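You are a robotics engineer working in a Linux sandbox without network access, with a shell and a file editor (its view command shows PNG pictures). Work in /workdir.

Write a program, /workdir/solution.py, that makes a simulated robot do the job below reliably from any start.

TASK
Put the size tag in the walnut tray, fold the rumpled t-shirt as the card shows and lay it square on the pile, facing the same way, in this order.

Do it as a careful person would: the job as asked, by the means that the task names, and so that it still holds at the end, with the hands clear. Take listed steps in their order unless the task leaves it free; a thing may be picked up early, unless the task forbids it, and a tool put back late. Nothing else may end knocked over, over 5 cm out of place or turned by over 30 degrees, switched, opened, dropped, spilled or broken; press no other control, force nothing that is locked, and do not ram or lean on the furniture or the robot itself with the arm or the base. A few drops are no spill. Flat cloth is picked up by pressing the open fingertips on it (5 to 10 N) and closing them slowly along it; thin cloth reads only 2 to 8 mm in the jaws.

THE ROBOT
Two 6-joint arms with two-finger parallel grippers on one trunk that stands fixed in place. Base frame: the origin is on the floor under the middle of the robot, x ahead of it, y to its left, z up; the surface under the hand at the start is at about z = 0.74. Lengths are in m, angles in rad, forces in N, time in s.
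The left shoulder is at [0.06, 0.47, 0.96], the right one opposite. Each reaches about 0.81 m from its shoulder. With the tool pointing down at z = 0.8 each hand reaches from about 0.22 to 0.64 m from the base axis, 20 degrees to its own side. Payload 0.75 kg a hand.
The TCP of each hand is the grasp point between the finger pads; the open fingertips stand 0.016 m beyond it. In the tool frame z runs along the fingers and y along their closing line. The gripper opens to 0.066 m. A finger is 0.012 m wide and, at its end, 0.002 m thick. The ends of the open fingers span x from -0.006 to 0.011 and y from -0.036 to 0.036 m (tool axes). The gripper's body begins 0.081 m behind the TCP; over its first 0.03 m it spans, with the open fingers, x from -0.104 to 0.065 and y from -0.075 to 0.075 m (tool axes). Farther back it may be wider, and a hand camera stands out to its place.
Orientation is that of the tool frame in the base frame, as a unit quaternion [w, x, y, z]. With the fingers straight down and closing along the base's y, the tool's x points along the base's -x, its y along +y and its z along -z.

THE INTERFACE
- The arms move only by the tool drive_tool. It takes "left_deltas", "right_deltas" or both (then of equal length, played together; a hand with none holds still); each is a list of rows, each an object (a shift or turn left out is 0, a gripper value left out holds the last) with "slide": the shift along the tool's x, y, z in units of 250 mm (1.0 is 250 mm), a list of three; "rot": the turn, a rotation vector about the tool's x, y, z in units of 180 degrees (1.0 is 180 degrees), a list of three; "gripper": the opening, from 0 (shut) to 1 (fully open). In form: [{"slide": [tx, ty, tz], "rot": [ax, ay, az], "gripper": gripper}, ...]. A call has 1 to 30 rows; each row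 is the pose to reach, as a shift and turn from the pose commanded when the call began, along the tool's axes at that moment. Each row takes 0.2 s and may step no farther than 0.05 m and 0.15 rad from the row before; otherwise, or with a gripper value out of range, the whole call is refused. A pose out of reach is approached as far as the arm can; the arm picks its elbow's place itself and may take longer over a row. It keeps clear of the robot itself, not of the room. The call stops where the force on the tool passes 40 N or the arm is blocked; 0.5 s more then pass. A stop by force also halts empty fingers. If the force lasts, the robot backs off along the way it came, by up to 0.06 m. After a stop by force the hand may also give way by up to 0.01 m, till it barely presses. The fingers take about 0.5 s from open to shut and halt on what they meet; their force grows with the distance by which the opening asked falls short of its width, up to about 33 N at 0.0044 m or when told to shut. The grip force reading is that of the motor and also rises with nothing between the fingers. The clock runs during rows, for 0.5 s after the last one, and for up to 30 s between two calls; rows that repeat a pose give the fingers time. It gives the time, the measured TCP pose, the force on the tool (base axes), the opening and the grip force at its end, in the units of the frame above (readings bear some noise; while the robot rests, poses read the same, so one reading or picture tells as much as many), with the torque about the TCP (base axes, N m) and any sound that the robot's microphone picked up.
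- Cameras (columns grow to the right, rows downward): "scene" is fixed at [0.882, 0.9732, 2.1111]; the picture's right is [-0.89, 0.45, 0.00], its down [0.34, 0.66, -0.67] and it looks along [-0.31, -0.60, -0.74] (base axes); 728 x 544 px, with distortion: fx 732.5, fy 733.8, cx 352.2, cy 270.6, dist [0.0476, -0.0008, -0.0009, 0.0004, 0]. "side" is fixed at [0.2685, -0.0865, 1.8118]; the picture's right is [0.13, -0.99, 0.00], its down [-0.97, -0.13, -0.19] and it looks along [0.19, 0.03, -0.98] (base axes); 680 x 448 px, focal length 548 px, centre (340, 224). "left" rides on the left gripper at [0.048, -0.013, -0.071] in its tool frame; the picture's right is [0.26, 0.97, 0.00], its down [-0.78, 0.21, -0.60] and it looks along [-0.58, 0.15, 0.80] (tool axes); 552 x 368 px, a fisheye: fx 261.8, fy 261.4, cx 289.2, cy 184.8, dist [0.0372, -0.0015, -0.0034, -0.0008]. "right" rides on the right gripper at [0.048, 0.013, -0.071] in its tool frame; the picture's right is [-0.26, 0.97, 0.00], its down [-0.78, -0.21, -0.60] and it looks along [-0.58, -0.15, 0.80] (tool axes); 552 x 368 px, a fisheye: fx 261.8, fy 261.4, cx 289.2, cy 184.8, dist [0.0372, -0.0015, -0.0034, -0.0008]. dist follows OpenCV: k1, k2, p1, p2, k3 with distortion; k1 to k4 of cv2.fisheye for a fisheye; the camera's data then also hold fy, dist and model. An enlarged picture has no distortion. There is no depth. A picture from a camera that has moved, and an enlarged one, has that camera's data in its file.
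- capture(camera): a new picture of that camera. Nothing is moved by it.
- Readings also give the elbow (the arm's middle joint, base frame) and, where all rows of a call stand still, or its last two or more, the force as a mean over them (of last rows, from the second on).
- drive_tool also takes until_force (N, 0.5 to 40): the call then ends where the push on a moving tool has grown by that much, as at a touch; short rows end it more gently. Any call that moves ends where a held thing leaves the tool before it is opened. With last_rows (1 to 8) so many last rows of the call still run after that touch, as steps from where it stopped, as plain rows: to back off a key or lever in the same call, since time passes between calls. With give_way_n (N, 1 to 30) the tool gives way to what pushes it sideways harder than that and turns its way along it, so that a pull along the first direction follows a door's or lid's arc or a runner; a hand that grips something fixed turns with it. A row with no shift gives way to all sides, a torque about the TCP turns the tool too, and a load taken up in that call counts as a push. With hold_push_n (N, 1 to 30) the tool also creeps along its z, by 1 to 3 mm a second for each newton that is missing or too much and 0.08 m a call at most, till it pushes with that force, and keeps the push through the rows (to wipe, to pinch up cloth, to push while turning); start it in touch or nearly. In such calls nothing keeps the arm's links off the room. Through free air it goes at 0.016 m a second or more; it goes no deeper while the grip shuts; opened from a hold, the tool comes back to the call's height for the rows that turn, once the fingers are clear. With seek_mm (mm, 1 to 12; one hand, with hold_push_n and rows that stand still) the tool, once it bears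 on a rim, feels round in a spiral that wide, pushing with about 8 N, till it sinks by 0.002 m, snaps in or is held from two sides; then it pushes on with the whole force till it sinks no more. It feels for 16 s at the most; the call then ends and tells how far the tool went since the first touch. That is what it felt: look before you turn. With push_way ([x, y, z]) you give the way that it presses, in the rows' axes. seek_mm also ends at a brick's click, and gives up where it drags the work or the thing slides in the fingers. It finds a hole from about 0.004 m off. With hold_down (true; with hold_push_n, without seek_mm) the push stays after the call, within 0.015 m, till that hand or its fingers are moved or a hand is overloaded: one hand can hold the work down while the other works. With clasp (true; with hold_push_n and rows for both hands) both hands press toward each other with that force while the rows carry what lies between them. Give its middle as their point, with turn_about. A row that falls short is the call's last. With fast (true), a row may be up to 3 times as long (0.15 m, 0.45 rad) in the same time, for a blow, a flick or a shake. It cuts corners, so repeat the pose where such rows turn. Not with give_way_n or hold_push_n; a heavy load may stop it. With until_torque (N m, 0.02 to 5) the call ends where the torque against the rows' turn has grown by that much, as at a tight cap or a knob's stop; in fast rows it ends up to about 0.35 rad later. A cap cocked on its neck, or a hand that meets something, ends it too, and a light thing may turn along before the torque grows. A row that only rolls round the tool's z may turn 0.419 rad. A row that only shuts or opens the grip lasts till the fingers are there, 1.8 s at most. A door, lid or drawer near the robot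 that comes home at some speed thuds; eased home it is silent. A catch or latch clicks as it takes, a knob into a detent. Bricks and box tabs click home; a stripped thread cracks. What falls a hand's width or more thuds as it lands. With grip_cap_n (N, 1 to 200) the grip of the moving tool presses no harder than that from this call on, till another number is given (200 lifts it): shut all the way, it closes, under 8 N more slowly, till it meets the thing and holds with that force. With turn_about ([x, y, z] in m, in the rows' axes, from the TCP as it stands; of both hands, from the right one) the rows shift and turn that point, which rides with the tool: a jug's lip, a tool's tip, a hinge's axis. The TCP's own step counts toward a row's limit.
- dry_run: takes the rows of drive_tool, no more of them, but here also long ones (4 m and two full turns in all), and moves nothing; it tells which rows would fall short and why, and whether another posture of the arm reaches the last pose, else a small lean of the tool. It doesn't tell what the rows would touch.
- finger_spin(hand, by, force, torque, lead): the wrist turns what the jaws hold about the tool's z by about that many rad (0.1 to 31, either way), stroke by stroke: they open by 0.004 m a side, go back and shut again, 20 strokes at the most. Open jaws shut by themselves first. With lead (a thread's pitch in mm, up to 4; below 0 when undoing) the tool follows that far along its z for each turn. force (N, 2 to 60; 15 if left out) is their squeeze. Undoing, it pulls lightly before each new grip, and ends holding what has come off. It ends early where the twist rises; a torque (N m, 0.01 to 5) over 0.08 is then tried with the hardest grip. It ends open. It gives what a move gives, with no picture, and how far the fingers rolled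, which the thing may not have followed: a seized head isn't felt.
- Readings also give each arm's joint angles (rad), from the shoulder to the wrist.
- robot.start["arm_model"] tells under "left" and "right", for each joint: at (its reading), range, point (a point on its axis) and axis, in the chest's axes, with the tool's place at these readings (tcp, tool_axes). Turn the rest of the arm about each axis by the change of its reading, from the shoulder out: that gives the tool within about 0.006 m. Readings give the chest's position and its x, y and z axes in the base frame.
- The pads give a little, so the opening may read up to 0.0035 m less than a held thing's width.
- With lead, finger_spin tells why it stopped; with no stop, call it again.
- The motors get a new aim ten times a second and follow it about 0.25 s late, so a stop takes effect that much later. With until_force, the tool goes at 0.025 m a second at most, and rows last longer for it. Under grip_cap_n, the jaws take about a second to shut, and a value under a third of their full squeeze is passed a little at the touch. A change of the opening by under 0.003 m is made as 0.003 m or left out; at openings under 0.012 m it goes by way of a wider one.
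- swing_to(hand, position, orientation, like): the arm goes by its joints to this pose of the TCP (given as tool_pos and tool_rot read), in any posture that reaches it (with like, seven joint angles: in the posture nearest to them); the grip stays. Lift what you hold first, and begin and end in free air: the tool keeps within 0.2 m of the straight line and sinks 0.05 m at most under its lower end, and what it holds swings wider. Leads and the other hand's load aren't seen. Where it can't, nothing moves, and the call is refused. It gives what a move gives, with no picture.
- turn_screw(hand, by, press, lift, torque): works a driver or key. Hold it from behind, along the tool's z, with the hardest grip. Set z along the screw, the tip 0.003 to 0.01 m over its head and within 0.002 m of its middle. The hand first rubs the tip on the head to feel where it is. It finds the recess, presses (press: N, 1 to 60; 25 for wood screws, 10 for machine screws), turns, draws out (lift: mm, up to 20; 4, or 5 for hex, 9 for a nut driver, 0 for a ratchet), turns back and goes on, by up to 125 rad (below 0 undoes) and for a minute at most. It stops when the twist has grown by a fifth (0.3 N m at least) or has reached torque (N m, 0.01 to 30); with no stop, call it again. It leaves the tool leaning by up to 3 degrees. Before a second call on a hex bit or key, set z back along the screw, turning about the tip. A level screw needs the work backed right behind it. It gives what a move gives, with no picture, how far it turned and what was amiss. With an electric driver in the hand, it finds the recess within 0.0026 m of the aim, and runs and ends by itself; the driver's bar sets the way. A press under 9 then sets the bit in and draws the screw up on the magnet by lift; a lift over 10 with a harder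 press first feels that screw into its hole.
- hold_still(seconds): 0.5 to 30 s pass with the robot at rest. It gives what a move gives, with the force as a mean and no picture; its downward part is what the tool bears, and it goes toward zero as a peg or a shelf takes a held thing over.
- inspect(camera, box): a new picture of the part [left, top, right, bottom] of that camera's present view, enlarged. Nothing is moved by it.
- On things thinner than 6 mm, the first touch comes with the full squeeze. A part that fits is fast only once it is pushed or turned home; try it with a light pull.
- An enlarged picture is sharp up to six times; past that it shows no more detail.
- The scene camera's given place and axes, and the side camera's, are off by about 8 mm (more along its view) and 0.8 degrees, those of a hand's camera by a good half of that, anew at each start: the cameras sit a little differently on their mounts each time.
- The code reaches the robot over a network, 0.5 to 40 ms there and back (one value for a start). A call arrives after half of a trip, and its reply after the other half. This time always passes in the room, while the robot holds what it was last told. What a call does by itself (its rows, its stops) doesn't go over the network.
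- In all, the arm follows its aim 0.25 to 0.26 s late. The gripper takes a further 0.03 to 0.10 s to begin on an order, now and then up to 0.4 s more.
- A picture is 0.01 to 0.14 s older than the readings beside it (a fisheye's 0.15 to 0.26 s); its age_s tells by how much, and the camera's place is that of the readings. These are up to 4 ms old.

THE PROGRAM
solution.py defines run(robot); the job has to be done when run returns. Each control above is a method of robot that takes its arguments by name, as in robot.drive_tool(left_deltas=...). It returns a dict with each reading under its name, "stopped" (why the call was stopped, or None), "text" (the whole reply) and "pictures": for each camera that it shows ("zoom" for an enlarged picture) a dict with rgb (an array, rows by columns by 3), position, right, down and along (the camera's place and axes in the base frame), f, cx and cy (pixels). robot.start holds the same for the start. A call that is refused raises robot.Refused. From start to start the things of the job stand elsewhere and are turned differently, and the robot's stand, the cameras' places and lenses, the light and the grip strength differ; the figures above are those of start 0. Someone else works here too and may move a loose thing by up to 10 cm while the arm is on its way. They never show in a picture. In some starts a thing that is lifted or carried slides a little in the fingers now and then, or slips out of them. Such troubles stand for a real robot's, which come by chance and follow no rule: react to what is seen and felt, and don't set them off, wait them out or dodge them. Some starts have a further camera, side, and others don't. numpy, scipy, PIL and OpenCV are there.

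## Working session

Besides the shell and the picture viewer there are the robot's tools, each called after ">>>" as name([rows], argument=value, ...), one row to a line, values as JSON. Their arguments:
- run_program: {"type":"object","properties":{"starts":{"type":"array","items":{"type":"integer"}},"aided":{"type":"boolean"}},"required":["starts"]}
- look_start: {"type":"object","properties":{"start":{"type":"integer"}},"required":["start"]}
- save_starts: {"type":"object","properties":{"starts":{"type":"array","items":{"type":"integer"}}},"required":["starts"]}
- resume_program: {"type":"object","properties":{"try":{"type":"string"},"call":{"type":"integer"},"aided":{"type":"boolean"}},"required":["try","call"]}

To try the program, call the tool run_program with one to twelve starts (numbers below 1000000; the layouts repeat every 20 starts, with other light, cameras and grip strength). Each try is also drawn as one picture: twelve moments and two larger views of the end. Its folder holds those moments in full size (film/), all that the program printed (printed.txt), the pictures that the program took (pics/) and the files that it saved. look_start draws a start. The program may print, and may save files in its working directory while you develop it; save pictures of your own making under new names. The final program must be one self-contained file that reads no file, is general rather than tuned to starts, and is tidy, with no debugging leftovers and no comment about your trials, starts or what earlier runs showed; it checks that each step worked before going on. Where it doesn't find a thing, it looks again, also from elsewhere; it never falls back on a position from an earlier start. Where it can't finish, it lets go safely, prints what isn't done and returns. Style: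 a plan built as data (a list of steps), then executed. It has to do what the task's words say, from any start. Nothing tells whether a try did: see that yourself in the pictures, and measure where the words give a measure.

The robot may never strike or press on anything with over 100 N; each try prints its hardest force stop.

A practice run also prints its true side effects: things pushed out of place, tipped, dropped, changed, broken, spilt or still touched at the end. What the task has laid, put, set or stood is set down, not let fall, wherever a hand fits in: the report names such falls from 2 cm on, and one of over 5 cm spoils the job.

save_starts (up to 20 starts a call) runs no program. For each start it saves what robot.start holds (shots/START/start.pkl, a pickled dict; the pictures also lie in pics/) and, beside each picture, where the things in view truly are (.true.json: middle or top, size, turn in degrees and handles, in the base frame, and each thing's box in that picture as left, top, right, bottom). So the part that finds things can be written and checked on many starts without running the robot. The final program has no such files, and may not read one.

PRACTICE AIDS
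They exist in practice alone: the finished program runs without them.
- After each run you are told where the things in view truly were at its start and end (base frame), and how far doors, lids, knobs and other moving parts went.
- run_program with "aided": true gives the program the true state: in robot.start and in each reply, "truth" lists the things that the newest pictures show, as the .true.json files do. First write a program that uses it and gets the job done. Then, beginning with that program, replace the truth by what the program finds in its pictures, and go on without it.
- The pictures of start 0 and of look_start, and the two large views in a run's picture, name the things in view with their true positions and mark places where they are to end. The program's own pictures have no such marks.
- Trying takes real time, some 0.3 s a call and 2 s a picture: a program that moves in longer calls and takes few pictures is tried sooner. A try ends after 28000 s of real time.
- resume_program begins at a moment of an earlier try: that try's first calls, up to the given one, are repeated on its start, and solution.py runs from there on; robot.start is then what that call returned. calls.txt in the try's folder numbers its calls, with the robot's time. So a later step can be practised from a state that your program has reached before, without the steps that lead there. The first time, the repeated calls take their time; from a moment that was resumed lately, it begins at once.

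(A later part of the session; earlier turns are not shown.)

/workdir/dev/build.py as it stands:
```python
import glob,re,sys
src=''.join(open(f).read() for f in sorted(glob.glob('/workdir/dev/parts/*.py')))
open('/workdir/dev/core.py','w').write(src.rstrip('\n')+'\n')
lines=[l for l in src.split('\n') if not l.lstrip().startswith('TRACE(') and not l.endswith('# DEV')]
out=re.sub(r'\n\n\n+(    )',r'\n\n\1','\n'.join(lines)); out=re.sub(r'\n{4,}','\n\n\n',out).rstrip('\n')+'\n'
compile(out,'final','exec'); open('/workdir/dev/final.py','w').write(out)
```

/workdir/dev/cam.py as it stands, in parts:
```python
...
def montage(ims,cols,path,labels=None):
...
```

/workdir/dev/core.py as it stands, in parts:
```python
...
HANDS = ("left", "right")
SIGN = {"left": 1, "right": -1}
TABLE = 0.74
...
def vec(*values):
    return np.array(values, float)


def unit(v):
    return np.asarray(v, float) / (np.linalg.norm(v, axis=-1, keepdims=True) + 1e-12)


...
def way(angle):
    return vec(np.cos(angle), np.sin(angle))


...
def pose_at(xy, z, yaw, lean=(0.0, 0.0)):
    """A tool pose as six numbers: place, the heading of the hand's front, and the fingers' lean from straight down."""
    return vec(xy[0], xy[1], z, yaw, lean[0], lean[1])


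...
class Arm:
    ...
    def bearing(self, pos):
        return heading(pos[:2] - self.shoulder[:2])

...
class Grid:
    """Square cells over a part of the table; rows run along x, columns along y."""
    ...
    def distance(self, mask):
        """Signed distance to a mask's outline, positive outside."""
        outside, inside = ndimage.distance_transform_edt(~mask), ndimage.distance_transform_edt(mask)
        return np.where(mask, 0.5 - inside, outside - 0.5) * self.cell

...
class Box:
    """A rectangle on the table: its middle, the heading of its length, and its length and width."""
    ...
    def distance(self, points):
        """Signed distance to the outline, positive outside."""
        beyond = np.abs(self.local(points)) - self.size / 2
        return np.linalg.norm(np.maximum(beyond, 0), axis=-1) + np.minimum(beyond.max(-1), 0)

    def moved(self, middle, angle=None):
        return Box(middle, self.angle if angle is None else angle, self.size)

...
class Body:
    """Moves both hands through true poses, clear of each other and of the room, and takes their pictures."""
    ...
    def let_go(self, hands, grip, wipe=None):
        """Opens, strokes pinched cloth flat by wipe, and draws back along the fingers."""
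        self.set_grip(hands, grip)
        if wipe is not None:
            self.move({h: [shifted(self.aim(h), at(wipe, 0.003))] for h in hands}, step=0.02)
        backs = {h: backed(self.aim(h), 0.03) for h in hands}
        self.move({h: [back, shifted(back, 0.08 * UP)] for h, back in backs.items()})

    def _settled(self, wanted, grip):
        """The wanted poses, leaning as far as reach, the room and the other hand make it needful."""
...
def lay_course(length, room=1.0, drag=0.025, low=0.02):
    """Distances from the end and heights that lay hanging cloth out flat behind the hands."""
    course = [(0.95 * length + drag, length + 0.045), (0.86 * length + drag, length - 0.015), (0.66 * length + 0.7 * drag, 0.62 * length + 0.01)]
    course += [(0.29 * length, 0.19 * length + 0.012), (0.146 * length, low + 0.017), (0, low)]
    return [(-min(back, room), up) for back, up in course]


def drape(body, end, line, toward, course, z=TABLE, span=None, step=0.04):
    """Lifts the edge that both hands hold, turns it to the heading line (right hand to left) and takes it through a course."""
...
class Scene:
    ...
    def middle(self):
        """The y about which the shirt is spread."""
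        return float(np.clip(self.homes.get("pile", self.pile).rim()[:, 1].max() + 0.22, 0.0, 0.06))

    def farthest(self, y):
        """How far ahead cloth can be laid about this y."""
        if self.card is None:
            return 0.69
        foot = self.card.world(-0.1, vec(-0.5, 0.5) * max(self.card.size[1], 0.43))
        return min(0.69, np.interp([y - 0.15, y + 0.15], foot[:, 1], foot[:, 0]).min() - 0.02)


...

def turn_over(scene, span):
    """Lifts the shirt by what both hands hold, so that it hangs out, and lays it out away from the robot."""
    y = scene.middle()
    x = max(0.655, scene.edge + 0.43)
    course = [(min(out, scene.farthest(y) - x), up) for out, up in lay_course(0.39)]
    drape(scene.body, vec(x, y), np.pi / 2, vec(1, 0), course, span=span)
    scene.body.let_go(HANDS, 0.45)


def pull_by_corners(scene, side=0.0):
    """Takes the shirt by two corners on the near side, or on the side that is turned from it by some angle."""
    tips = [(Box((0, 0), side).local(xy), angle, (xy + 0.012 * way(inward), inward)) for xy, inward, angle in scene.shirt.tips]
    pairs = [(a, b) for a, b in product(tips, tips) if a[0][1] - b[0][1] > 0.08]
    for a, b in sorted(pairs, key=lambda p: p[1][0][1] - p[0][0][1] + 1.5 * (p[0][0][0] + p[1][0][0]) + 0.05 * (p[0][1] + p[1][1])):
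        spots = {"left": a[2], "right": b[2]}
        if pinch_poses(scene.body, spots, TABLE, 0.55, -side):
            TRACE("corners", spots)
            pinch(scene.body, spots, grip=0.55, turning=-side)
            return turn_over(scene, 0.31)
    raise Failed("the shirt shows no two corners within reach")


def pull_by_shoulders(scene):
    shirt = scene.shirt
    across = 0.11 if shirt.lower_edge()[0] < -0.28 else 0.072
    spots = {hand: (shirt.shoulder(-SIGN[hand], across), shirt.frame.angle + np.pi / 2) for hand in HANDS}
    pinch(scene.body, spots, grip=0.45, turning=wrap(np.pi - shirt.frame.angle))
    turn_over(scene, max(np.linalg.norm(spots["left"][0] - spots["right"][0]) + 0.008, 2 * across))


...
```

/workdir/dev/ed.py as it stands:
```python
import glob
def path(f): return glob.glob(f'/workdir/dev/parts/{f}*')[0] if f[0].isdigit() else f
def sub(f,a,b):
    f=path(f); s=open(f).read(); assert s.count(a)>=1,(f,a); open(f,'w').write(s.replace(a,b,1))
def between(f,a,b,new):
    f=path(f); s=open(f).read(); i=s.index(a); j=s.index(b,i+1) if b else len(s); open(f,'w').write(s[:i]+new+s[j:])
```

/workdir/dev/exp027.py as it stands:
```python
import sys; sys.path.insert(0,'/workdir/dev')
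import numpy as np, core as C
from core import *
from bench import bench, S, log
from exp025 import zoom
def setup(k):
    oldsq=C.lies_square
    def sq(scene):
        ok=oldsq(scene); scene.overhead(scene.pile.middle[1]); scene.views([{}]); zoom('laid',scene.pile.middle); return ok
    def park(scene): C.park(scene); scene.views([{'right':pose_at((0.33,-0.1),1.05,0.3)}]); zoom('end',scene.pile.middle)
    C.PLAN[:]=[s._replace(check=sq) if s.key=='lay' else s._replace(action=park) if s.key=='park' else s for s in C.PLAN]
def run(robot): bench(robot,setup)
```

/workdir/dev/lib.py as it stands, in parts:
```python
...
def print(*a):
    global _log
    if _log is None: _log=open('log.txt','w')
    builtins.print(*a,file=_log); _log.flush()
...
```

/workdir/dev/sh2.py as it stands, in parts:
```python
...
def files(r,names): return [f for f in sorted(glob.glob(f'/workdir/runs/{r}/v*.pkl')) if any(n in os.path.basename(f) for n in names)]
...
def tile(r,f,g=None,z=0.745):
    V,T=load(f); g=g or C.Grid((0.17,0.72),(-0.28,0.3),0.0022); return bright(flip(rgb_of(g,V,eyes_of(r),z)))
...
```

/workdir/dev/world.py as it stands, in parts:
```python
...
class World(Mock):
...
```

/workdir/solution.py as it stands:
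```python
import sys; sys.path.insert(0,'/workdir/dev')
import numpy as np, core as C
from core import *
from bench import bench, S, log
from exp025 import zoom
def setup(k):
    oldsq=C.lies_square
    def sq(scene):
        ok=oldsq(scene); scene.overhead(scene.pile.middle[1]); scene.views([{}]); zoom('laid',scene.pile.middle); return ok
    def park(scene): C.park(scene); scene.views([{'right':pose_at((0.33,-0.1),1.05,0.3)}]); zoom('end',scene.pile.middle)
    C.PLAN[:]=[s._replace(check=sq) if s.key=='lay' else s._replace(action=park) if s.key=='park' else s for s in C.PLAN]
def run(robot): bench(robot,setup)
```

```bash
cd /workdir/dev; cp exp027.py exp028.py; (EXP=exp028 OMP_NUM_THREADS=1 timeout 280 python3 world.py 4 8 > /tmp/w1.txt 2>&1 & EXP=exp028 OMP_NUM_THREADS=1 timeout 280 python3 world.py 10 17 > /tmp/w2.txt 2>&1; wait); tail -n 12 /tmp/w1.txt /tmp/w2.txt | cut -c1-220; grep -n "def \|class " world.py
```

```text
==> /tmp/w1.txt <==
Trying to spread the shirt: no room or reach for the left hand at [0.69 0.11 0.76] and the right hand at [ 0.69 -0.11  0.76].
Trying to fold the other side in and lay the shirt square on the pile: no room or reach for the left hand at [ 0.44 -0.21  1.14] and the right hand at [ 0.61 -0.24  1.14].
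Not done: bring the pile within reach of both hands; put the pile back in its place.
4 t 406 cpu 60 survey pass stow clear spread! spread hem side fetch! fetch! fetch! fetch! fetch! lay pile! pile! pile! pile! pile! tray park | off [-49.  36.] [-0.  0.]
Trying to fold the other side in and lay the shirt square on the pile: no room or reach for the left hand at [ 0.42 -0.24  1.14] and the right hand at [ 0.59 -0.24  1.14].
Not done: spread the shirt; bring the pile within reach of both hands; put the pile back in its place.
8 t 629 cpu 97 survey pass stow clear spread! spread! spread! spread! spread! spread! spread! spread! spread! spread! hem side fetch! fetch! fetch! fetch! fetch! lay pile! pile! pile! pile! pile! tray park | off [-5. 31.

==> /tmp/w2.txt <==
Trying to put the tray back in its place: the tray is not to be seen.
Not done: bring the pile within reach of both hands; fold the other side in and lay the shirt square on the pile; put the tray back in its place.
10 t 416 cpu 70 survey pass stow clear spread! spread hem side fetch! fetch! fetch! fetch! fetch! lay! pile tray! tray! tray! park | off [0. 0.] [0. 0.]
Trying to fold the other side in and lay the shirt square on the pile: no room or reach for the left hand at [ 0.4  -0.23  1.15] and the right hand at [ 0.57 -0.23  1.15].
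Trying to fold the other side in and lay the shirt square on the pile: no room or reach for the left hand at [ 0.44 -0.24  1.08] and the right hand at [ 0.46 -0.57  1.09].
Trying to put the tray back in its place: the tray is not to be seen.
Trying to put the tray back in its place: the tray is not to be seen.
Trying to put the tray back in its place: the tray is not to be seen.
Trying to put the tray back in its place: the tray is not to be seen.
Trying to put the tray back in its place: the tray is not to be seen.
Not done: spread the shirt; bring the pile within reach of both hands; fold the other side in and lay the shirt square on the pile; put the pile back in its place; put the tray back in its place.
17 t 720 cpu 117 survey pass stow clear spread! spread! spread! spread! spread! spread! spread! spread! spread! spread! hem side fetch! fetch! fetch! fetch! fetch! lay! pile! pile! pile! pile! pile! tray! tray! tray! par
10:def inpoly(P,xy):
13:class World(Mock):
14:    def __init__(s,k):
22:    def state(s):
26:    def hand(s,h): p=C.pose_of(*s.pose[h]); return Box(p[:2]+0.016*p[4:],p[3],(0,0)),p[2]
27:    def drive_tool(s,**k):
50:    def inspect(s,camera,box): return {'pictures':{}}
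51:    def capture(s,camera):
56:        def pr(F,xy): m=np.nonzero(np.abs(xy-F.middle).max(1)<0.2)[0]; w=C.print_model(F.local(xy[m]))[:,None]; col[m]=col[m]*(1-w)+w*vec(230,225,200)
57:        def shirt(z):
```

```bash
cd /workdir/dev; sed -n 13,49p world.py | cut -c1-260; sed -n 66,100p world.py | cut -c1-260; cat > /tmp/rx.py <<'E'
import numpy as np, core as C, world as W
from core import *
w=W.World(4); b=Body(w)
for span in (0.15,0.2,0.228,0.26,0.31):
  out=[]
  for y in (0,0.03,0.06):
    best=None
    for x in np.arange(0.6,0.74,0.005):
        try:
            P={h:pose_at((x,y+SIGN[h]*span/2),TABLE+0.02,b.arms[h].bearing(vec(x,y+SIGN[h]*span/2))+0.3*SIGN[h]) for h in HANDS}
            r=b._settled(P,0.0); best=(round(x,3),round(max(np.linalg.norm(p[4:]) for p in r.values()),2))
        except Failed: break
    out.append(best)
  print(span,out)
E
PYTHONPATH=.:$PYTHONPATH python3 /tmp/rx.py
```

```text
class World(Mock):
    def __init__(s,k):
        Mock.__init__(s,'022_start13'); T={}
        for f in glob.glob(f'/workdir/shots/{k%20}/pics/*.true.json'):
            T.update(devkit.things(json.load(open(f))))
        g=lambda n,o,size:Box(T[n]['centre'][:2],np.radians(T[n]['yaw']+o),size)
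        s.tag=g('size tag',0,C.TAG_SIZE); s.pile=g('top',90,C.PILE_SIZE) if 'top' in T else Box(s.tag.middle+[0.024,-0.005],s.tag.angle+1.5,C.PILE_SIZE); s.tray=g('walnut tray',0,(.13,.13)) if 'walnut tray' in T else Box((.55,.4),0.2,(.13,.13))
        s.heap=vec(*T['shirt']['centre'][:2]); s.edge=EDGE[k%20]; s.shirt=None; s.held={}; s.rays={}; s.home=(s.pile,s.tray)
        c=[t for n,t in T.items() if n.startswith('foldin')]; s.card=Box(c[0]['centre'][:2],np.radians(c[0]['yaw']+90),(0.16,0.43)) if c else Box((s.edge+0.58,0),0,(0.16,0.43))
    def state(s):
        d=Mock.state(s)
        for h in C.HANDS: p=s.pose[h][0].copy(); p[2]=max(p[2],0.757); d[h+'_tool_pos']=p
        return d
    def hand(s,h): p=C.pose_of(*s.pose[h]); return Box(p[:2]+0.016*p[4:],p[3],(0,0)),p[2]
    def drive_tool(s,**k):
        before={h:s.hand(h) for h in C.HANDS}; g0=dict(s.g); Mock.drive_tool(s,**k)
        follow=lambda B,a,b:B.moved(b.world(*a.local(B.middle)),B.angle+C.wrap(b.angle-a.angle))
        for h in C.HANDS:
            (a,za),(b,zb)=before[h],s.hand(h); what=s.held.get(h)
            if what in('tag','tray'): s.tag=follow(s.tag,a,b)
            if what=='tray': s.tray=follow(s.tray,a,b)
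            if s.g[h]>0.06 and za<0.775 and zb<0.775 and Bn.S.step in('fetch','pile') and s.pile.distance(a.middle)<0.06 and a.middle@(b.middle-a.middle)<s.pile.middle@(b.middle-a.middle) and np.linalg.norm(b.middle-a.middle)>0.03:
                a=a.moved(a.middle+0.04*C.unit(a.middle*0+s.pile.middle-a.middle))
                on=s.shirt and s.shirt[1]=='lay'
                if on: s.shirt=(follow(s.shirt[0],a,b),'lay')
                s.pile=follow(s.pile,a,b)
            if s.g[h]<0.004 and not what and zb<0.82: s.held[h]='tag' if s.tag.distance(b.middle)<-0.008 else 'tray' if abs(s.tray.distance(b.middle)+0.004)<0.012 else 'cloth'
            elif s.g[h]>0.004 and what and s.g[h]!=g0[h]:
                del s.held[h]
                if what=='cloth' and h=='right':
                    L=s.hand('left')[0].middle; m=(L+b.middle)/2; ang=C.heading(L-b.middle); st=Bn.S.step
                    if st=='spread': s.shirt=(Box(m-(0.345 if m[0]>0.5 else -0.02)*way(0),np.pi+0.15*(m[0]>0.5),(0,0)),st if m[0]>0.5 else 'spread2')
                    if st=='hem': s.shirt=(Box(m-0.2*way(0),np.pi,(0,0)),st)
                    if st=='side': s.shirt=(Box(b.middle+[0.07,-0.04],-np.pi/2,(0,0)),st)
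                    if st=='lay': F=Box(m,ang-np.pi,(0,0)); s.shirt=(F.moved(F.world(0.11,-0.08)),st)
            if h in s.held: s.g[h]={'tag':0.038,'tray':0.006,'cloth':0.005}[s.held[h]]
        return s.state()
        return {'pictures':{camera:dict(rgb=rgb,position=pos,right=ax[0],down=ax[1],along=ax[2],f=v.focal[0],fy=v.focal[1],cx=v.centre[0],cy=v.centre[1],dist=v.lens[3::-1])}}
if __name__=='__main__':
    import builtins
    SETUP=__import__(os.environ['EXP']).setup if 'EXP' in os.environ else None
    for k in map(int,sys.argv[1:]):
        d=f'/tmp/world_start{k}'; os.makedirs(d,exist_ok=True); os.chdir(d); w=World(k); devkit._log=None; Bn.S.n=0
        C.calibrate=lambda *a:None; cf=C.clear_field; C.clear_field=lambda V:w.field[V[0].hand]; t=time.time(); Bn.bench(w,SETUP); C.clear_field=cf
        L=open('log.txt').read().split('\n'); print(k,'t',round(w.t),'cpu',round(time.time()-t),' '.join(l.split()[1]+('' if 'True' in l else '!') for l in L if l.startswith('result')),'| off',(1000*(w.pile.middle-w.home[0].middle)).round(),(1000*(w.tray.middl
        if any('CRASH' in l for l in L): print('\n'.join(L[-9:]))
0.15 [(np.float64(0.665), np.float64(0.87)), (np.float64(0.64), np.float64(0.82)), (np.float64(0.62), np.float64(0.85))]
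0.2 [(np.float64(0.68), np.float64(0.87)), (np.float64(0.66), np.float64(0.85)), (np.float64(0.64), np.float64(0.87))]
0.228 [(np.float64(0.685), np.float64(0.83)), (np.float64(0.67), np.float64(0.87)), (np.float64(0.65), np.float64(0.87))]
0.26 [(np.float64(0.695), np.float64(0.83)), (np.float64(0.68), np.float64(0.87)), (np.float64(0.66), np.float64(0.85))]
0.31 [(np.float64(0.71), np.float64(0.86)), (np.float64(0.69), np.float64(0.8)), (np.float64(0.675), np.float64(0.83))]
```

```bash
cd /workdir/dev; python3 - <<'E'
from ed import *
between('70','def turn_over','def pull_by_corners','''def turn_over(scene, span, room):
    """Lifts the shirt by what both hands hold, so that it hangs out, and lays it away from the robot over this much room."""
    y = scene.middle()
    far = min(scene.farthest(y), 0.06 + np.sqrt(0.705**2 - (0.47 + y - span / 2) ** 2))
    x = max(min(far, 0.655), scene.edge + room)
    course = [(min(out, far - x), up) for out, up in lay_course(0.39, x - 0.245)]
    drape(scene.body, vec(x, y), np.pi / 2, vec(1, 0), course, span=span)
    scene.body.let_go(HANDS, 0.45)


''')
sub('70','turn_over(scene, 0.31)','turn_over(scene, 0.31, 0.39)')
sub('70','+ 0.008, 2 * across))','+ 0.008, 2 * across), 0.43)')
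sub('world.py',"""za<0.775 and zb<0.775 and Bn.S.step in('fetch','pile') and s.pile.distance(a.middle)<0.06 and a.middle@(b.middle-a.middle)<s.pile.middle@(b.middle-a.middle) and np.linalg.norm(b.middle-a.middle)>0.03:
                a=a.moved(a.middle+0.04*C.unit(a.middle*0+s.pile.middle-a.middle))
""","""za<0.768 and zb<0.768 and Bn.S.step in('fetch','pile') and s.pile.distance(a.middle)<0.03 and a.middle@(b.middle-a.middle)<s.pile.middle@(b.middle-a.middle):
""")
sub('world.py',"""if st=='spread': s.shirt=(Box(m-(0.345 if m[0]>0.5 else -0.02)*way(0),np.pi+0.15*(m[0]>0.5),(0,0)),st if m[0]>0.5 else 'spread2')""","""if st=='spread': s.ns=getattr(s,'ns',0)+1; s.shirt=(Box(m-(0.345 if s.ns==1 else 0.39)*way(0),np.pi+0.15*(s.ns==1),(0,0)),st if s.ns==1 else 'spread2')""")
E
python3 build.py; (EXP=exp028 OMP_NUM_THREADS=1 timeout 280 python3 world.py 4 8 > /tmp/w1.txt 2>&1 & EXP=exp028 OMP_NUM_THREADS=1 timeout 280 python3 world.py 10 2 > /tmp/w2.txt 2>&1; wait); tail -n 12 /tmp/w1.txt /tmp/w2.txt | cut -c1-220
```

```text
==> /tmp/w1.txt <==
The job is done.
4 t 306 cpu 51 survey pass stow clear spread! spread hem side fetch! fetch lay pile! pile tray park | off [0. 0.] [-0.  0.]
The job is done.
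8 t 300 cpu 48 survey pass stow clear spread! spread hem side fetch! fetch lay pile! pile tray park | off [-0. -0.] [-0. -0.]

==> /tmp/w2.txt <==
The job is done.
10 t 279 cpu 49 survey pass stow clear spread! spread hem side fetch! fetch lay pile tray park | off [3. 2.] [0. 0.]
The job is done.
2 t 237 cpu 42 survey pass stow clear spread! spread hem side fetch lay pile tray park | off [ 0. -0.] [0. 0.]
```

```bash
cd /workdir/dev; sed -i 's/^def run(robot): bench/S.cap=3900\ndef run(robot): bench/' exp028.py; cp core.py core_028.py; cp exp028.py /workdir/solution.py
```

```text
(no output)
```

>>> run_program(starts=[182,184,185,187,188,189,190,193,195,197,198,199], aided=true)

```text
start 182: the program ran to its end; ended at 421 s after 251 calls; force stops 0; side effects: none; picture: runs/028_start182/film.png
truly, at the start (base frame, m): size tag middle [0.398, -0.316, 0.791], turned -54.0 degrees; walnut tray top [0.437, 0.401, 0.745], turned -106.0 degrees; rumpled green t-shirt middle [0.441, 0.088, 0.773], its own corners (two of the hem, then the upper outer ends) [[0.366, 0.03, 0.742], [0.401, 0.203, 0.745], [0.457, 0.155, 0.741], [0.437, 0.067, 0.741]], the middle of its top edge [0.477, 0.145, 0.742], 18% lying open; folded green t-shirt middle [0.421, -0.307, 0.771], turned -59.0 degrees; folded green t-shirt middle [0.427, -0.302, 0.75], turned -61.0 degrees; walnut tray middle [0.437, 0.401, 0.751], turned -106.0 degrees
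truly, at the end (base frame, m): size tag middle [0.43, 0.399, 0.754], turned -17.0 degrees; walnut tray top [0.437, 0.401, 0.745], turned -106.0 degrees; rumpled green t-shirt middle [0.421, -0.31, 0.795], its own corners (two of the hem, then the upper outer ends) [[0.513, -0.205, 0.784], [0.488, -0.263, 0.783], [0.43, -0.271, 0.782], [0.454, -0.341, 0.791]], the middle of its top edge [0.508, -0.264, 0.789], 29% lying open; walnut tray middle [0.437, 0.401, 0.751], turned -106.0 degrees; folded green t-shirt middle [0.432, -0.301, 0.771], turned -69.0 degrees; folded green t-shirt middle [0.441, -0.297, 0.75], turned -69.0 degrees
The job is done.

start 184: the program ran to its end; ended at 483 s after 344 calls; force stops 0; side effects: none; picture: runs/028_start184/film.png
truly, at the start (base frame, m): size tag middle [0.543, -0.336, 0.791], turned -91.0 degrees; walnut tray top [0.498, 0.335, 0.745], turned -127.0 degrees; rumpled green t-shirt middle [0.561, 0.097, 0.773], its own corners (two of the hem, then the upper outer ends) [[0.5, 0.025, 0.742], [0.5, 0.202, 0.745], [0.566, 0.165, 0.741], [0.562, 0.075, 0.741]], the middle of its top edge [0.587, 0.159, 0.742], 19% lying open; walnut tray middle [0.498, 0.335, 0.751], turned -127.0 degrees; folded green t-shirt middle [0.568, -0.344, 0.771], turned -95.0 degrees; folded green t-shirt middle [0.577, -0.346, 0.75], turned -98.0 degrees
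truly, at the end (base frame, m): size tag middle [0.496, 0.341, 0.754], turned 144.0 degrees; walnut tray top [0.498, 0.342, 0.745], turned -127.0 degrees; rumpled green t-shirt middle [0.571, -0.327, 0.795], its own corners (two of the hem, then the upper outer ends) [[0.656, -0.253, 0.787], [0.612, -0.327, 0.788], [0.589, -0.291, 0.782], [0.6, -0.353, 0.805]], the middle of its top edge [0.688, -0.317, 0.785], 29% lying open; walnut tray middle [0.498, 0.342, 0.751], turned -127.0 degrees; folded green t-shirt middle [0.576, -0.322, 0.771], turned -87.0 degrees; folded green t-shirt middle [0.587, -0.315, 0.75], turned -86.0 degrees
Trying to spread the shirt: the shirt shows no two corners within reach.
Trying to spread the shirt: the shirt shows no two corners within reach.
Trying to spread the shirt: the shirt shows no two corners within reach.
Trying to spread the shirt: the shirt shows no two corners within reach.
Trying to spread the shirt: the shirt shows no two corners within reach.
Trying to spread the shirt: the shirt shows no two corners within reach.
Trying to spread the shirt: the shirt shows no two corners within reach.
Trying to spread the shirt: the shirt shows no two corners within reach.
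Trying to fold the hem to the collar: the shirt's print doesn't show.
Trying to spread the shirt: the shirt shows no two corners within reach.
Trying to fold the hem to the collar: the shirt's print doesn't show.
Trying to spread the shirt: the shirt shows no two corners within reach.
Trying to fold the hem to the collar: the shirt's print doesn't show.
Trying to fold one side and sleeve in: the shirt's print doesn't show.
Not done: spread the shirt.

start 185: the program ran to its end; ended at 543 s after 297 calls; force stops 0; side effects: none; picture: runs/028_start185/film.png
truly, at the start (base frame, m): size tag middle [0.429, -0.423, 0.791], turned -105.0 degrees; walnut tray top [0.339, 0.183, 0.745], turned -120.0 degrees; rumpled green t-shirt middle [0.489, -0.126, 0.773], its own corners (two of the hem, then the upper outer ends) [[0.433, -0.202, 0.742], [0.42, -0.026, 0.745], [0.488, -0.057, 0.741], [0.491, -0.147, 0.741]], the middle of its top edge [0.509, -0.062, 0.742], 18% lying open; walnut tray middle [0.339, 0.183, 0.751], turned -120.0 degrees; folded green t-shirt middle [0.45, -0.436, 0.771], turned -109.0 degrees; folded green t-shirt middle [0.46, -0.434, 0.75], turned -112.0 degrees
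truly, at the end (base frame, m): size tag middle [0.393, 0.402, 0.754], turned -119.0 degrees; walnut tray top [0.386, 0.393, 0.745], turned -119.0 degrees; rumpled green t-shirt middle [0.388, 0.168, 0.752], its own corners (two of the hem, then the upper outer ends) [[0.521, 0.118, 0.742], [0.405, 0.155, 0.748], [0.338, 0.13, 0.741], [0.591, 0.145, 0.741]], the middle of its top edge [0.364, 0.041, 0.742], 44% lying open; walnut tray middle [0.386, 0.393, 0.751], turned -119.0 degrees; folding card middle [0.791, -0.19, 0.873], turned -85.0 degrees
Trying to fold one side and sleeve in: the fingers got no cloth.
CRASH

start 187: the program ran to its end; ended at 457 s after 289 calls; force stops 2, the hardest at 41 N; side effects: none; picture: runs/028_start187/film.png
truly, at the start (base frame, m): size tag middle [0.484, -0.407, 0.791], turned -59.0 degrees; walnut tray top [0.416, 0.365, 0.745], turned -57.0 degrees; rumpled green t-shirt middle [0.49, 0.068, 0.773], its own corners (two of the hem, then the upper outer ends) [[0.425, -0.001, 0.742], [0.433, 0.175, 0.745], [0.496, 0.136, 0.741], [0.489, 0.046, 0.741]], the middle of its top edge [0.518, 0.129, 0.742], 18% lying open; folded green t-shirt middle [0.509, -0.4, 0.771], turned -63.0 degrees; folded green t-shirt middle [0.515, -0.396, 0.75], turned -66.0 degrees; walnut tray middle [0.416, 0.365, 0.751], turned -57.0 degrees
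truly, at the end (base frame, m): size tag middle [0.41, 0.365, 0.754], turned -60.0 degrees; walnut tray top [0.41, 0.364, 0.745], turned -58.0 degrees; rumpled green t-shirt middle [0.5, -0.409, 0.798], its own corners (two of the hem, then the upper outer ends) [[0.544, -0.37, 0.804], [0.577, -0.408, 0.783], [0.498, -0.408, 0.782], [0.538, -0.427, 0.799]], the middle of its top edge [0.601, -0.351, 0.793], 28% lying open; walnut tray middle [0.41, 0.364, 0.751], turned -58.0 degrees; folded green t-shirt middle [0.503, -0.406, 0.771], turned -63.0 degrees
Not done: fold the other side in and lay the shirt square on the pile.

start 188: the program ran to its end; ended at 621 s after 373 calls; force stops 3, the hardest at 40 N; side effects: none; picture: runs/028_start188/film.png
truly, at the start (base frame, m): size tag middle [0.501, -0.35, 0.791], turned -86.0 degrees; walnut tray top [0.351, 0.353, 0.745], turned -79.0 degrees; rumpled green t-shirt middle [0.443, 0.085, 0.773], its own corners (two of the hem, then the upper outer ends) [[0.364, 0.033, 0.742], [0.412, 0.203, 0.745], [0.465, 0.15, 0.741], [0.437, 0.064, 0.741]], the middle of its top edge [0.484, 0.139, 0.742], 18% lying open; walnut tray middle [0.351, 0.353, 0.751], turned -79.0 degrees
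truly, at the end (base frame, m): size tag middle [0.377, 0.381, 0.754], turned -171.0 degrees; walnut tray top [0.375, 0.385, 0.745], turned -81.0 degrees; rumpled green t-shirt middle [0.367, 0.129, 0.749], its own corners (two of the hem, then the upper outer ends) [[0.485, 0.011, 0.742], [0.331, 0.048, 0.741], [0.348, 0.11, 0.752], [0.588, 0.132, 0.748]], the middle of its top edge [0.353, 0.022, 0.753], 43% lying open; walnut tray middle [0.375, 0.385, 0.751], turned -81.0 degrees; folding card middle [0.746, 0.001, 0.873], turned -81.0 degrees; folded green t-shirt middle [0.525, -0.356, 0.771], turned -91.0 degrees; folded green t-shirt middle [0.536, -0.354, 0.75], turned -94.0 degrees
Trying to put the size tag in the tray: the size tag was missed.
Trying to fold the hem to the collar: the shirt's print doesn't show.
Trying to fold the hem to the collar: the shirt's print doesn't show.
Trying to fold the hem to the collar: the shirt's print doesn't show.
Trying to fold one side and sleeve in: the shirt's print doesn't show.
CRASH

start 189: the program ran to its end; ended at 569 s after 316 calls; force stops 0; side effects: none; picture: runs/028_start189/film.png
truly, at the start (base frame, m): size tag middle [0.524, -0.395, 0.791], turned -105.0 degrees; walnut tray top [0.559, 0.411, 0.745], turned -56.0 degrees; rumpled green t-shirt middle [0.578, 0.055, 0.773], its own corners (two of the hem, then the upper outer ends) [[0.523, -0.021, 0.742], [0.508, 0.155, 0.745], [0.576, 0.124, 0.741], [0.58, 0.034, 0.741]], the middle of its top edge [0.598, 0.12, 0.742], 18% lying open; folded green t-shirt middle [0.546, -0.409, 0.771], turned -110.0 degrees; folded green t-shirt middle [0.555, -0.406, 0.75], turned -113.0 degrees; walnut tray middle [0.559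, 0.411, 0.751], turned -56.0 degrees
truly, at the end (base frame, m): size tag middle [0.553, 0.407, 0.754], turned -145.0 degrees; walnut tray top [0.559, 0.411, 0.745], turned -56.0 degrees; rumpled green t-shirt middle [0.542, -0.005, 0.752], its own corners (two of the hem, then the upper outer ends) [[0.369, -0.163, 0.742], [0.363, 0.149, 0.75], [0.692, 0.161, 0.753], [0.678, -0.178, 0.752]], the middle of its top edge [0.525, 0.001, 0.745], 59% lying open
Trying to fold the hem to the collar: the shirt's print doesn't show.
Trying to spread the shirt: the shirt shows no two corners within reach.
Trying to fold the hem to the collar: the shirt's print doesn't show.
Trying to fold the hem to the collar: the shirt's print doesn't show.
Trying to fold one side and sleeve in: the shirt's print doesn't show.
CRASH

start 190: the program ran to its end; ended at 643 s after 433 calls; force stops 2, the hardest at 40 N; side effects: none; picture: runs/028_start190/film.png
truly, at the start (base frame, m): size tag middle [0.53, -0.365, 0.791], turned -96.0 degrees; walnut tray top [0.402, 0.24, 0.745], turned -79.0 degrees; rumpled green t-shirt middle [0.545, -0.029, 0.773], its own corners (two of the hem, then the upper outer ends) [[0.492, -0.108, 0.742], [0.47, 0.067, 0.745], [0.54, 0.039, 0.741], [0.548, -0.051, 0.741]], the middle of its top edge [0.562, 0.036, 0.742], 18% lying open; walnut tray middle [0.402, 0.24, 0.751], turned -79.0 degrees; folded green t-shirt middle [0.553, -0.374, 0.771], turned -101.0 degrees; folded green t-shirt middle [0.563, -0.377, 0.75], turned -103.0 degrees
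truly, at the end (base frame, m): size tag middle [0.4, 0.25, 0.754], turned 7.0 degrees; walnut tray top [0.406, 0.25, 0.745], turned -82.0 degrees; rumpled green t-shirt middle [0.522, -0.096, 0.753], its own corners (two of the hem, then the upper outer ends) [[0.431, -0.232, 0.757], [0.367, -0.102, 0.741], [0.509, -0.006, 0.747], [0.578, -0.153, 0.741]], the middle of its top edge [0.608, -0.017, 0.763], 50% lying open; walnut tray middle [0.406, 0.25, 0.751], turned -82.0 degrees; folded green t-shirt middle [0.527, -0.343, 0.75], turned -108.0 degrees; folded green t-shirt middle [0.543, -0.358, 0.771], turned -105.0 degrees
Trying to fold the hem to the collar: the shirt's print doesn't show.
Trying to fold the hem to the collar: the cloth lies out of reach.
Trying to fold the hem to the collar: the shirt's print doesn't show.
Trying to fold one side and sleeve in: the shirt's print doesn't show.
Trying to spread the shirt: the shirt shows no two corners within reach.
Trying to fold the hem to the collar: the shirt's print doesn't show.
Trying to fold one side and sleeve in: the shirt's print doesn't show.
Trying to spread the shirt: the shirt shows no two corners within reach.
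Trying to fold the hem to the collar: the shirt's print doesn't show.
Trying to fold one side and sleeve in: the shirt's print doesn't show.
Trying to fold the other side in and lay the shirt square on the pile: the shirt's print doesn't show.
Not done: spread the shirt; fold the hem to the collar; fold one side and sleeve in; fold the other side in and lay the shirt square on the pile.

start 193: the program ran to its end; ended at 460 s after 270 calls; force stops 0; side effects: none; picture: runs/028_start193/film.png
truly, at the start (base frame, m): size tag middle [0.394, -0.37, 0.791], turned -67.0 degrees; walnut tray top [0.34, 0.335, 0.745], turned -58.0 degrees; rumpled green t-shirt middle [0.482, 0.085, 0.773], its own corners (two of the hem, then the upper outer ends) [[0.461, -0.007, 0.742], [0.379, 0.149, 0.745], [0.454, 0.147, 0.741], [0.493, 0.066, 0.741]], the middle of its top edge [0.476, 0.152, 0.742], 18% lying open; folded green t-shirt middle [0.419, -0.367, 0.771], turned -72.0 degrees; walnut tray middle [0.34, 0.335, 0.751], turned -58.0 degrees; folded green t-shirt middle [0.428, -0.356, 0.75], turned -74.0 degrees
truly, at the end (base frame, m): size tag middle [0.341, 0.336, 0.754], turned -58.0 degrees; walnut tray top [0.34, 0.34, 0.745], turned -58.0 degrees; rumpled green t-shirt middle [0.412, -0.361, 0.793], its own corners (two of the hem, then the upper outer ends) [[0.499, -0.306, 0.792], [0.496, -0.353, 0.783], [0.418, -0.325, 0.783], [0.457, -0.378, 0.801]], the middle of its top edge [0.515, -0.33, 0.791], 28% lying open; walnut tray middle [0.34, 0.34, 0.751], turned -58.0 degrees; folded green t-shirt middle [0.418, -0.36, 0.771], turned -74.0 degrees; folded green t-shirt middle [0.43, -0.351, 0.75], turned -74.0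 degrees
The job is done.

start 195: the program ran to its end; ended at 527 s after 307 calls; force stops 1, the hardest at 40 N; side effects: none; picture: runs/028_start195/film.png
truly, at the start (base frame, m): size tag middle [0.389, -0.269, 0.791], turned -110.0 degrees; walnut tray top [0.365, 0.28, 0.745], turned -120.0 degrees; rumpled green t-shirt middle [0.42, 0.097, 0.773], its own corners (two of the hem, then the upper outer ends) [[0.402, 0.004, 0.742], [0.314, 0.157, 0.745], [0.389, 0.158, 0.741], [0.431, 0.078, 0.741]], the middle of its top edge [0.411, 0.163, 0.742], 19% lying open; walnut tray middle [0.365, 0.28, 0.751], turned -120.0 degrees; folded green t-shirt middle [0.41, -0.284, 0.771], turned -115.0 degrees; folded green t-shirt middle [0.419, -0.28, 0.75], turned -118.0 degrees
truly, at the end (base frame, m): size tag middle [0.381, 0.414, 0.754], turned 150.0 degrees; walnut tray top [0.383, 0.413, 0.745], turned -121.0 degrees; rumpled green t-shirt middle [0.388, 0.133, 0.75], its own corners (two of the hem, then the upper outer ends) [[0.42, 0.073, 0.742], [0.331, 0.052, 0.741], [0.348, 0.141, 0.747], [0.589, 0.104, 0.748]], the middle of its top edge [0.356, 0.011, 0.742], 44% lying open; folded green t-shirt middle [0.411, -0.284, 0.771], turned -117.0 degrees; walnut tray middle [0.383, 0.413, 0.751], turned -121.0 degrees; folded green t-shirt middle [0.42, -0.28, 0.75], turned -120.0 degrees; folding card middle [0.766, -0.031, 0.873], turned -75.0 degrees
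Trying to fold the hem to the collar: the shirt's print doesn't show.
Trying to fold the hem to the collar: the shirt's print doesn't show.
CRASH

start 197: the program ran to its end; ended at 526 s after 321 calls; force stops 8, the hardest at 50 N; side effects: shirt pile was pushed out of place; shirt pile was pushed out of place; picture: runs/028_start197/film.png
truly, at the start (base frame, m): size tag middle [0.47, -0.451, 0.791], turned -99.0 degrees; walnut tray top [0.367, 0.094, 0.745], turned -105.0 degrees; rumpled green t-shirt middle [0.552, -0.068, 0.773], its own corners (two of the hem, then the upper outer ends) [[0.522, -0.158, 0.742], [0.456, 0.006, 0.745], [0.53, -0.003, 0.741], [0.561, -0.088, 0.741]], the middle of its top edge [0.552, -0.001, 0.742], 19% lying open; folded green t-shirt middle [0.493, -0.462, 0.771], turned -103.0 degrees; walnut tray middle [0.367, 0.094, 0.751], turned -105.0 degrees; folded green t-shirt middle [0.502, -0.463, 0.75], turned -106.0 degrees
truly, at the end (base frame, m): size tag middle [0.362, 0.106, 0.754], turned -103.0 degrees; walnut tray top [0.357, 0.097, 0.745], turned -102.0 degrees; rumpled green t-shirt middle [0.415, -0.317, 0.791], its own corners (two of the hem, then the upper outer ends) [[0.547, -0.258, 0.791], [0.47, -0.322, 0.783], [0.396, -0.312, 0.783], [0.447, -0.362, 0.788]], the middle of its top edge [0.521, -0.326, 0.785], 32% lying open; folded green t-shirt middle [0.453, -0.247, 0.75], turned -98.0 degrees; walnut tray middle [0.357, 0.097, 0.751], turned -102.0 degrees; folded green t-shirt middle [0.431, -0.309, 0.771], turned -100.0 degrees
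Not done: put the pile back in its place.

start 198: the program ran to its end; ended at 444 s after 263 calls; force stops 0; side effects: none; picture: runs/028_start198/film.png
truly, at the start (base frame, m): size tag middle [0.459, -0.404, 0.791], turned -115.0 degrees; walnut tray top [0.346, 0.251, 0.745], turned -102.0 degrees; rumpled green t-shirt middle [0.386, -0.077, 0.773], its own corners (two of the hem, then the upper outer ends) [[0.356, -0.167, 0.742], [0.29, -0.003, 0.745], [0.364, -0.012, 0.741], [0.395, -0.097, 0.741]], the middle of its top edge [0.386, -0.01, 0.742], 18% lying open; walnut tray middle [0.346, 0.251, 0.751], turned -102.0 degrees; folded green t-shirt middle [0.477, -0.421, 0.771], turned -120.0 degrees; folded green t-shirt middle [0.486, -0.418, 0.75], turned -123.0 degrees
truly, at the end (base frame, m): size tag middle [0.344, 0.257, 0.754], turned 170.0 degrees; walnut tray top [0.349, 0.259, 0.745], turned -100.0 degrees; rumpled green t-shirt middle [0.458, -0.427, 0.794], its own corners (two of the hem, then the upper outer ends) [[0.568, -0.459, 0.786], [0.527, -0.5, 0.783], [0.479, -0.409, 0.782], [0.449, -0.472, 0.791]], the middle of its top edge [0.554, -0.471, 0.792], 29% lying open; walnut tray middle [0.349, 0.259, 0.751], turned -100.0 degrees; folded green t-shirt middle [0.465, -0.421, 0.771], turned -122.0 degrees
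The job is done.

start 199: the program ran to its end; ended at 480 s after 270 calls; force stops 1, the hardest at 46 N; side effects: none; picture: runs/028_start199/film.png
truly, at the start (base frame, m): size tag middle [0.489, -0.399, 0.791], turned -88.0 degrees; walnut tray top [0.429, 0.316, 0.745], turned -91.0 degrees; rumpled green t-shirt middle [0.527, -0.002, 0.773], its own corners (two of the hem, then the upper outer ends) [[0.48, -0.084, 0.742], [0.447, 0.09, 0.745], [0.518, 0.066, 0.741], [0.531, -0.023, 0.741]], the middle of its top edge [0.54, 0.064, 0.742], 18% lying open; walnut tray middle [0.429, 0.316, 0.751], turned -91.0 degrees
truly, at the end (base frame, m): size tag middle [0.424, 0.322, 0.754], turned -2.0 degrees; walnut tray top [0.426, 0.323, 0.745], turned -92.0 degrees; rumpled green t-shirt middle [0.51, -0.416, 0.793], its own corners (two of the hem, then the upper outer ends) [[0.61, -0.41, 0.783], [0.613, -0.442, 0.783], [0.543, -0.391, 0.783], [0.509, -0.462, 0.79]], the middle of its top edge [0.613, -0.392, 0.793], 29% lying open; walnut tray middle [0.426, 0.323, 0.751], turned -92.0 degrees
The job is done.
```

```bash
cd /workdir/dev; python3 dig.py 028 spread 182 184 185 187 188 189 190 193 195 197 198 199 | sed -E 's/lifted True [^d]*//g; s/ T top [.0-9]*//g; s/_spread//g; s/shirt //g; s/None None//g; s/<STOPPED drive_tool [0-9.]* stopped in//' | cut -c1-170 | awk '/^028/{n=0} n++<8'; python3 - <<'E'
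from sh2 import *
ims=[];lab=[]
for k in (182,184,185,187,188,189,190,193,195,197,198,199):
    r=f'028_start{k}'; F=files(r,['spread'])[1:5]
    for f in F: ims.append(tile(r,f,C.Grid((0.17,0.75),(-0.3,0.32),0.0026))); lab.append(f'{k} {os.path.basename(f)[1:3]}')
    while len(ims)%4: ims.append(np.zeros((4,4,3),np.uint8)); lab.append('')
montage(ims,8,'/workdir/v/a.png',lab)
E
```

```text
028_start182 
 spread@80 .52 .99  v04 p2.1/2.9 d2.1/2.7 .95 .05 .350 .056 179.4 -.321 -.061 .002 -7 -3 -8 -19 -31 v05 FAIL 
 spread@116 p4.2/1.9 d3.8/1.9 .31 .46  v06 FAIL 
 spread@142 p3.8/6.3 d2.5/3.2 .93 .05 .270 .022 -177.0 -.407 -.072 .002 -26 -40 -51 -65 -88 v07 FAIL 
 spread@168 p3.6/3.4 d2.9/3.2 .31 .14  v08 FAIL 
 spread@194 p6.3/3.4 d5.5/3.4 .95 .05 .281 .069 176.7 -.401 -.068 .002 -24 -24 -35 -52 -72 v09 OK
028_start184 
 spread@99 .36 .51  v05 p2.4/3.2 d2.4/3.2 .90 .08 .394 .009 178.1 -.320 -.071 .002 -5 -3 -6 -13 -25 v06 FAIL 
 spread@128 p4.0/3.2 d3.6/2.4 .48 .57  v07 FAIL 
 spread@154 PRINT Trying to spread the the shows no two corners within reach. .47 .50  v08 FAIL 
 spread@158 PRINT Trying to spread the the shows no two corners within reach. .48 .53  v09 FAIL 
 spread@162 PRINT Trying to spread the the shows no two corners within reach. .45 .61  v10 FAIL 
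 spread@166 PRINT Trying to spread the the shows no two corners within reach. .49 .56  v11 FAIL 
 spread@169 PRINT Trying to spread the the shows no two corners within reach. .40 .61  v12 FAIL 
028_start185 
 spread@84 .38 .72  v05 p2.4/4.2 d2.2/3.5 .91 .09 .357 -.093 -164.4 -.340 .197 .003 -6 -22 -44 -45 -50 v06 FAIL 
 spread@121 p4.2/4.2 d3.7/3.5 .38 .68  v07 FAIL 
 spread@155 p2.6/3.0 d1.9/2.9 .72 .05 .442 -.174 -131.6 -.285 1.203 .037 -18 -17 -26 -30 -37 v08 FAIL 
 spread@182 p3.0/3.5 d2.7/1.9 .53 .85  v09 FAIL 
 spread@219 p7.7/4.6 d2.2/4.5 .94 .06 .287 -.055 -174.2 -.393 .050 .004 -21 -26 -26 -34 -44 v10 OK 
 spread@320 p3.7/1.9 d3.4/1.8 .29 .19  v13 FAIL 
 spread@356 p2.6/3.4 d2.6/3.4 .91 .09 .284 .005 178.0 -.406 -.043 .003 -20 -33 -40 -51 -65 v14 FAIL 
028_start187 
 spread@98 .20 .09  v05 p3.1/3.4 d3.1/3.4 .95 .04 .290 -.009 -178.5 -.319 -.030 .001 -9 -7 -11 -20 -28 v06 FAIL 
 spread@134 p3.4/3.7 d3.1/2.5 .40 .44  v07 FAIL 
 spread@160  row 1 (left hand): the force on the tool passed its limit at 41 N (the readings are > p2.2/5.3 d2.2/5.3 .91 .08 .228 -.028 -173.8 -.396 .081 .002 -45 -44 -64
028_start188 
 spread@162 .17 .04  v08 p3.2/3.6 d1.9/3.6 .94 .07 .273 -.051 -174.0 -.354 .040 .001 -7 -5 -13 -20 -29 v09 FAIL 
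 spread@200 p4.4/3.2 d3.8/2.5 .34 .77  v10 FAIL 
 spread@225 p8.0/8.2 d3.6/4.0 .60 .74  v11 FAIL 
 spread@254 p3.4/3.0 d3.2/2.9 .27 .11  v12 FAIL 
 spread@278 p3.2/8.4 d2.7/4.9 .33 .21  v13 FAIL 
 spread@311 p3.0/3.4 d2.9/3.2 .21 .09  v14 FAIL 
 spread@345  row 1 (right hand): the force on the tool passed its limit at 40 N (the readings are> p4.7/2.3 d4.4/2.3 .24 .24  v15 FAIL 
028_start189 
 spread@84 .23 .07  v04 p3.2/2.9 d2.9/2.6 .95 .03 .350 -.059 -169.4 -.378 .179 .002 -9 -3 -6 -21 -47 v05 FAIL 
 spread@112 p3.8/2.6 d3.2/2.3 .45 .96  v06 FAIL 
 spread@141 p2.9/3.5 d2.9/3.2 .67 .24 .446 .159 135.1 -.281 -1.625 .064 -24 -23 -39 -48 -59 v07 FAIL 
 spread@170 p3.8/2.3 d3.5/2.3 .47 .86  v08 FAIL 
 spread@205 p3.2/4.6 d3.2/4.1 .62 .42  v09 FAIL 
 spread@238 p2.6/2.9 d2.3/2.9 .34 .19  v10 FAIL 
 spread@266 p3.5/1.7 d3.2/1.4 .34 .18  v11 FAIL 
028_start190 
 spread@99 .13 .01  v05 p2.7/8.6 d2.3/4.3 .92 .07 .388 -.036 -175.0 -.339 .122 .002 -9 -8 -27 -32 -39 v06 FAIL 
 spread@137 p3.5/3.1 d3.5/3.1 .38 .63  v07 FAIL 
 spread@162 p3.1/3.5 drive_tool 180.4 stopped in row 19 (left hand): the force on the tool passed its limit at 40 N (the readings are> d!3.1/3.1 .65 .23 .584 -.000 34.4 -
 spread@190 p2.3/2.3 d2.3/2.0 .53 .92  v09 FAIL 
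 spread@223 p2.7/5.9 d2.3/2.3 .47 .97  v10 FAIL 
 spread@252 p2.3/3.5 d2.3/3.1 .27 .02  v11 FAIL 
 spread@280 p2.3/3.1 d2.3/3.1 .19 .09  v12 FAIL 
028_start193 
 spread@98 .56 .89  v05 p3.1/6.8 d2.7/3.4 .94 .06 .322 -.075 -166.7 -.369 .135 .002 -8 -8 -11 -24 -56 v06 FAIL 
 spread@132 p4.1/3.7 d3.4/2.0 .23 1.05  v07 FAIL 
 spread@158 p3.4/6.8 d3.4/6.5 .50 .99  v08 FAIL 
 spread@187 p2.0/3.7 d2.0/3.4 .93 .10 .275 -.050 -172.0 -.385 -.042 .002 -14 -15 -24 -28 -36 v09 FAIL 
 spread@210 p3.1/3.7 d2.7/2.7 .42 .47  v10 FAIL 
 spread@238 p2.7/6.8 d2.4/6.1 .94 .09 .285 -.035 -172.4 -.389 .073 .001 -21 -20 -17 -25 -30 v11 OK
028_start195 
 spread@100 .51 .99  v05 p1.9/3.4 d1.9/3.0 .93 .03 .282 .001 -173.7 -.341 .026 .001 -7 -8 -17 -29 -46 v06 FAIL 
 spread@136 p3.0/3.0 d3.0/3.0 .33 .98  v07 FAIL 
 spread@159 p4.2/4.2 d4.2/4.2 .65 .19  v08 FAIL 
 spread@194 p4.2/5.3 d4.2/3.4 .53 .90  v09 FAIL 
 spread@227 p3.8/4.6 d3.4/4.2 .22 .09  v10 FAIL 
 spread@255 p4.2/4.2 d4.2/4.2 .68 .17 .461 .039 170.7 -.138 -.102 .026 76 -6 -106 -126 -129 v11 FAIL 
 spread@279 p6.8/6.1 d4.9/3.4 .36 .49  v12 FAIL 
028_start197 
 spread@105 .18 .02  v06 p4.0/4.0 d3.2/2.9 .92 .02 .339 -.090 -165.0 -.357 .231 .002 -8 -7 -47 -44 -47 v07 FAIL 
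 spread@145 p4.0/3.2 d3.2/2.9 .45 .64  v08 FAIL 
 spread@178 p3.2/4.3 d3.2/4.3 .92 .07 .291 .004 178.7 -.394 .063 .002 -21 -21 -23 -31 -40 v09 OK
028_start198 
 spread@97 .29 .22  v05 p3.1/3.9 d2.7/3.5 .87 .13 .334 -.084 -163.5 -.355 .254 .003 -11 -6 -36 -37 -41 v06 FAIL 
 spread@132 p3.9/4.7 d2.3/4.3 .41 .66  v07 FAIL 
 spread@166 p7.0/5.1 d2.3/4.3 .94 .08 .273 -.001 -178.0 -.410 -.027 .001 -31 -23 -24 -31 -36 v08 OK
028_start199 
 spread@105 .17 .03  v05 p3.1/6.8 d2.9/4.0 .85 .12 .388 -.096 -161.0 -.343 .264 .001 -8 -11 -39 -41 -43 v06 FAIL 
 spread@144 p3.8/3.2 d3.4/2.7 .36 .65  v07 FAIL 
 spread@177 p3.4/3.1 d3.1/3.1 .95 .05 .305 -.025 -173.4 -.428 .004 .001 -18 -13 -33 -35 -43 v08 OK
```

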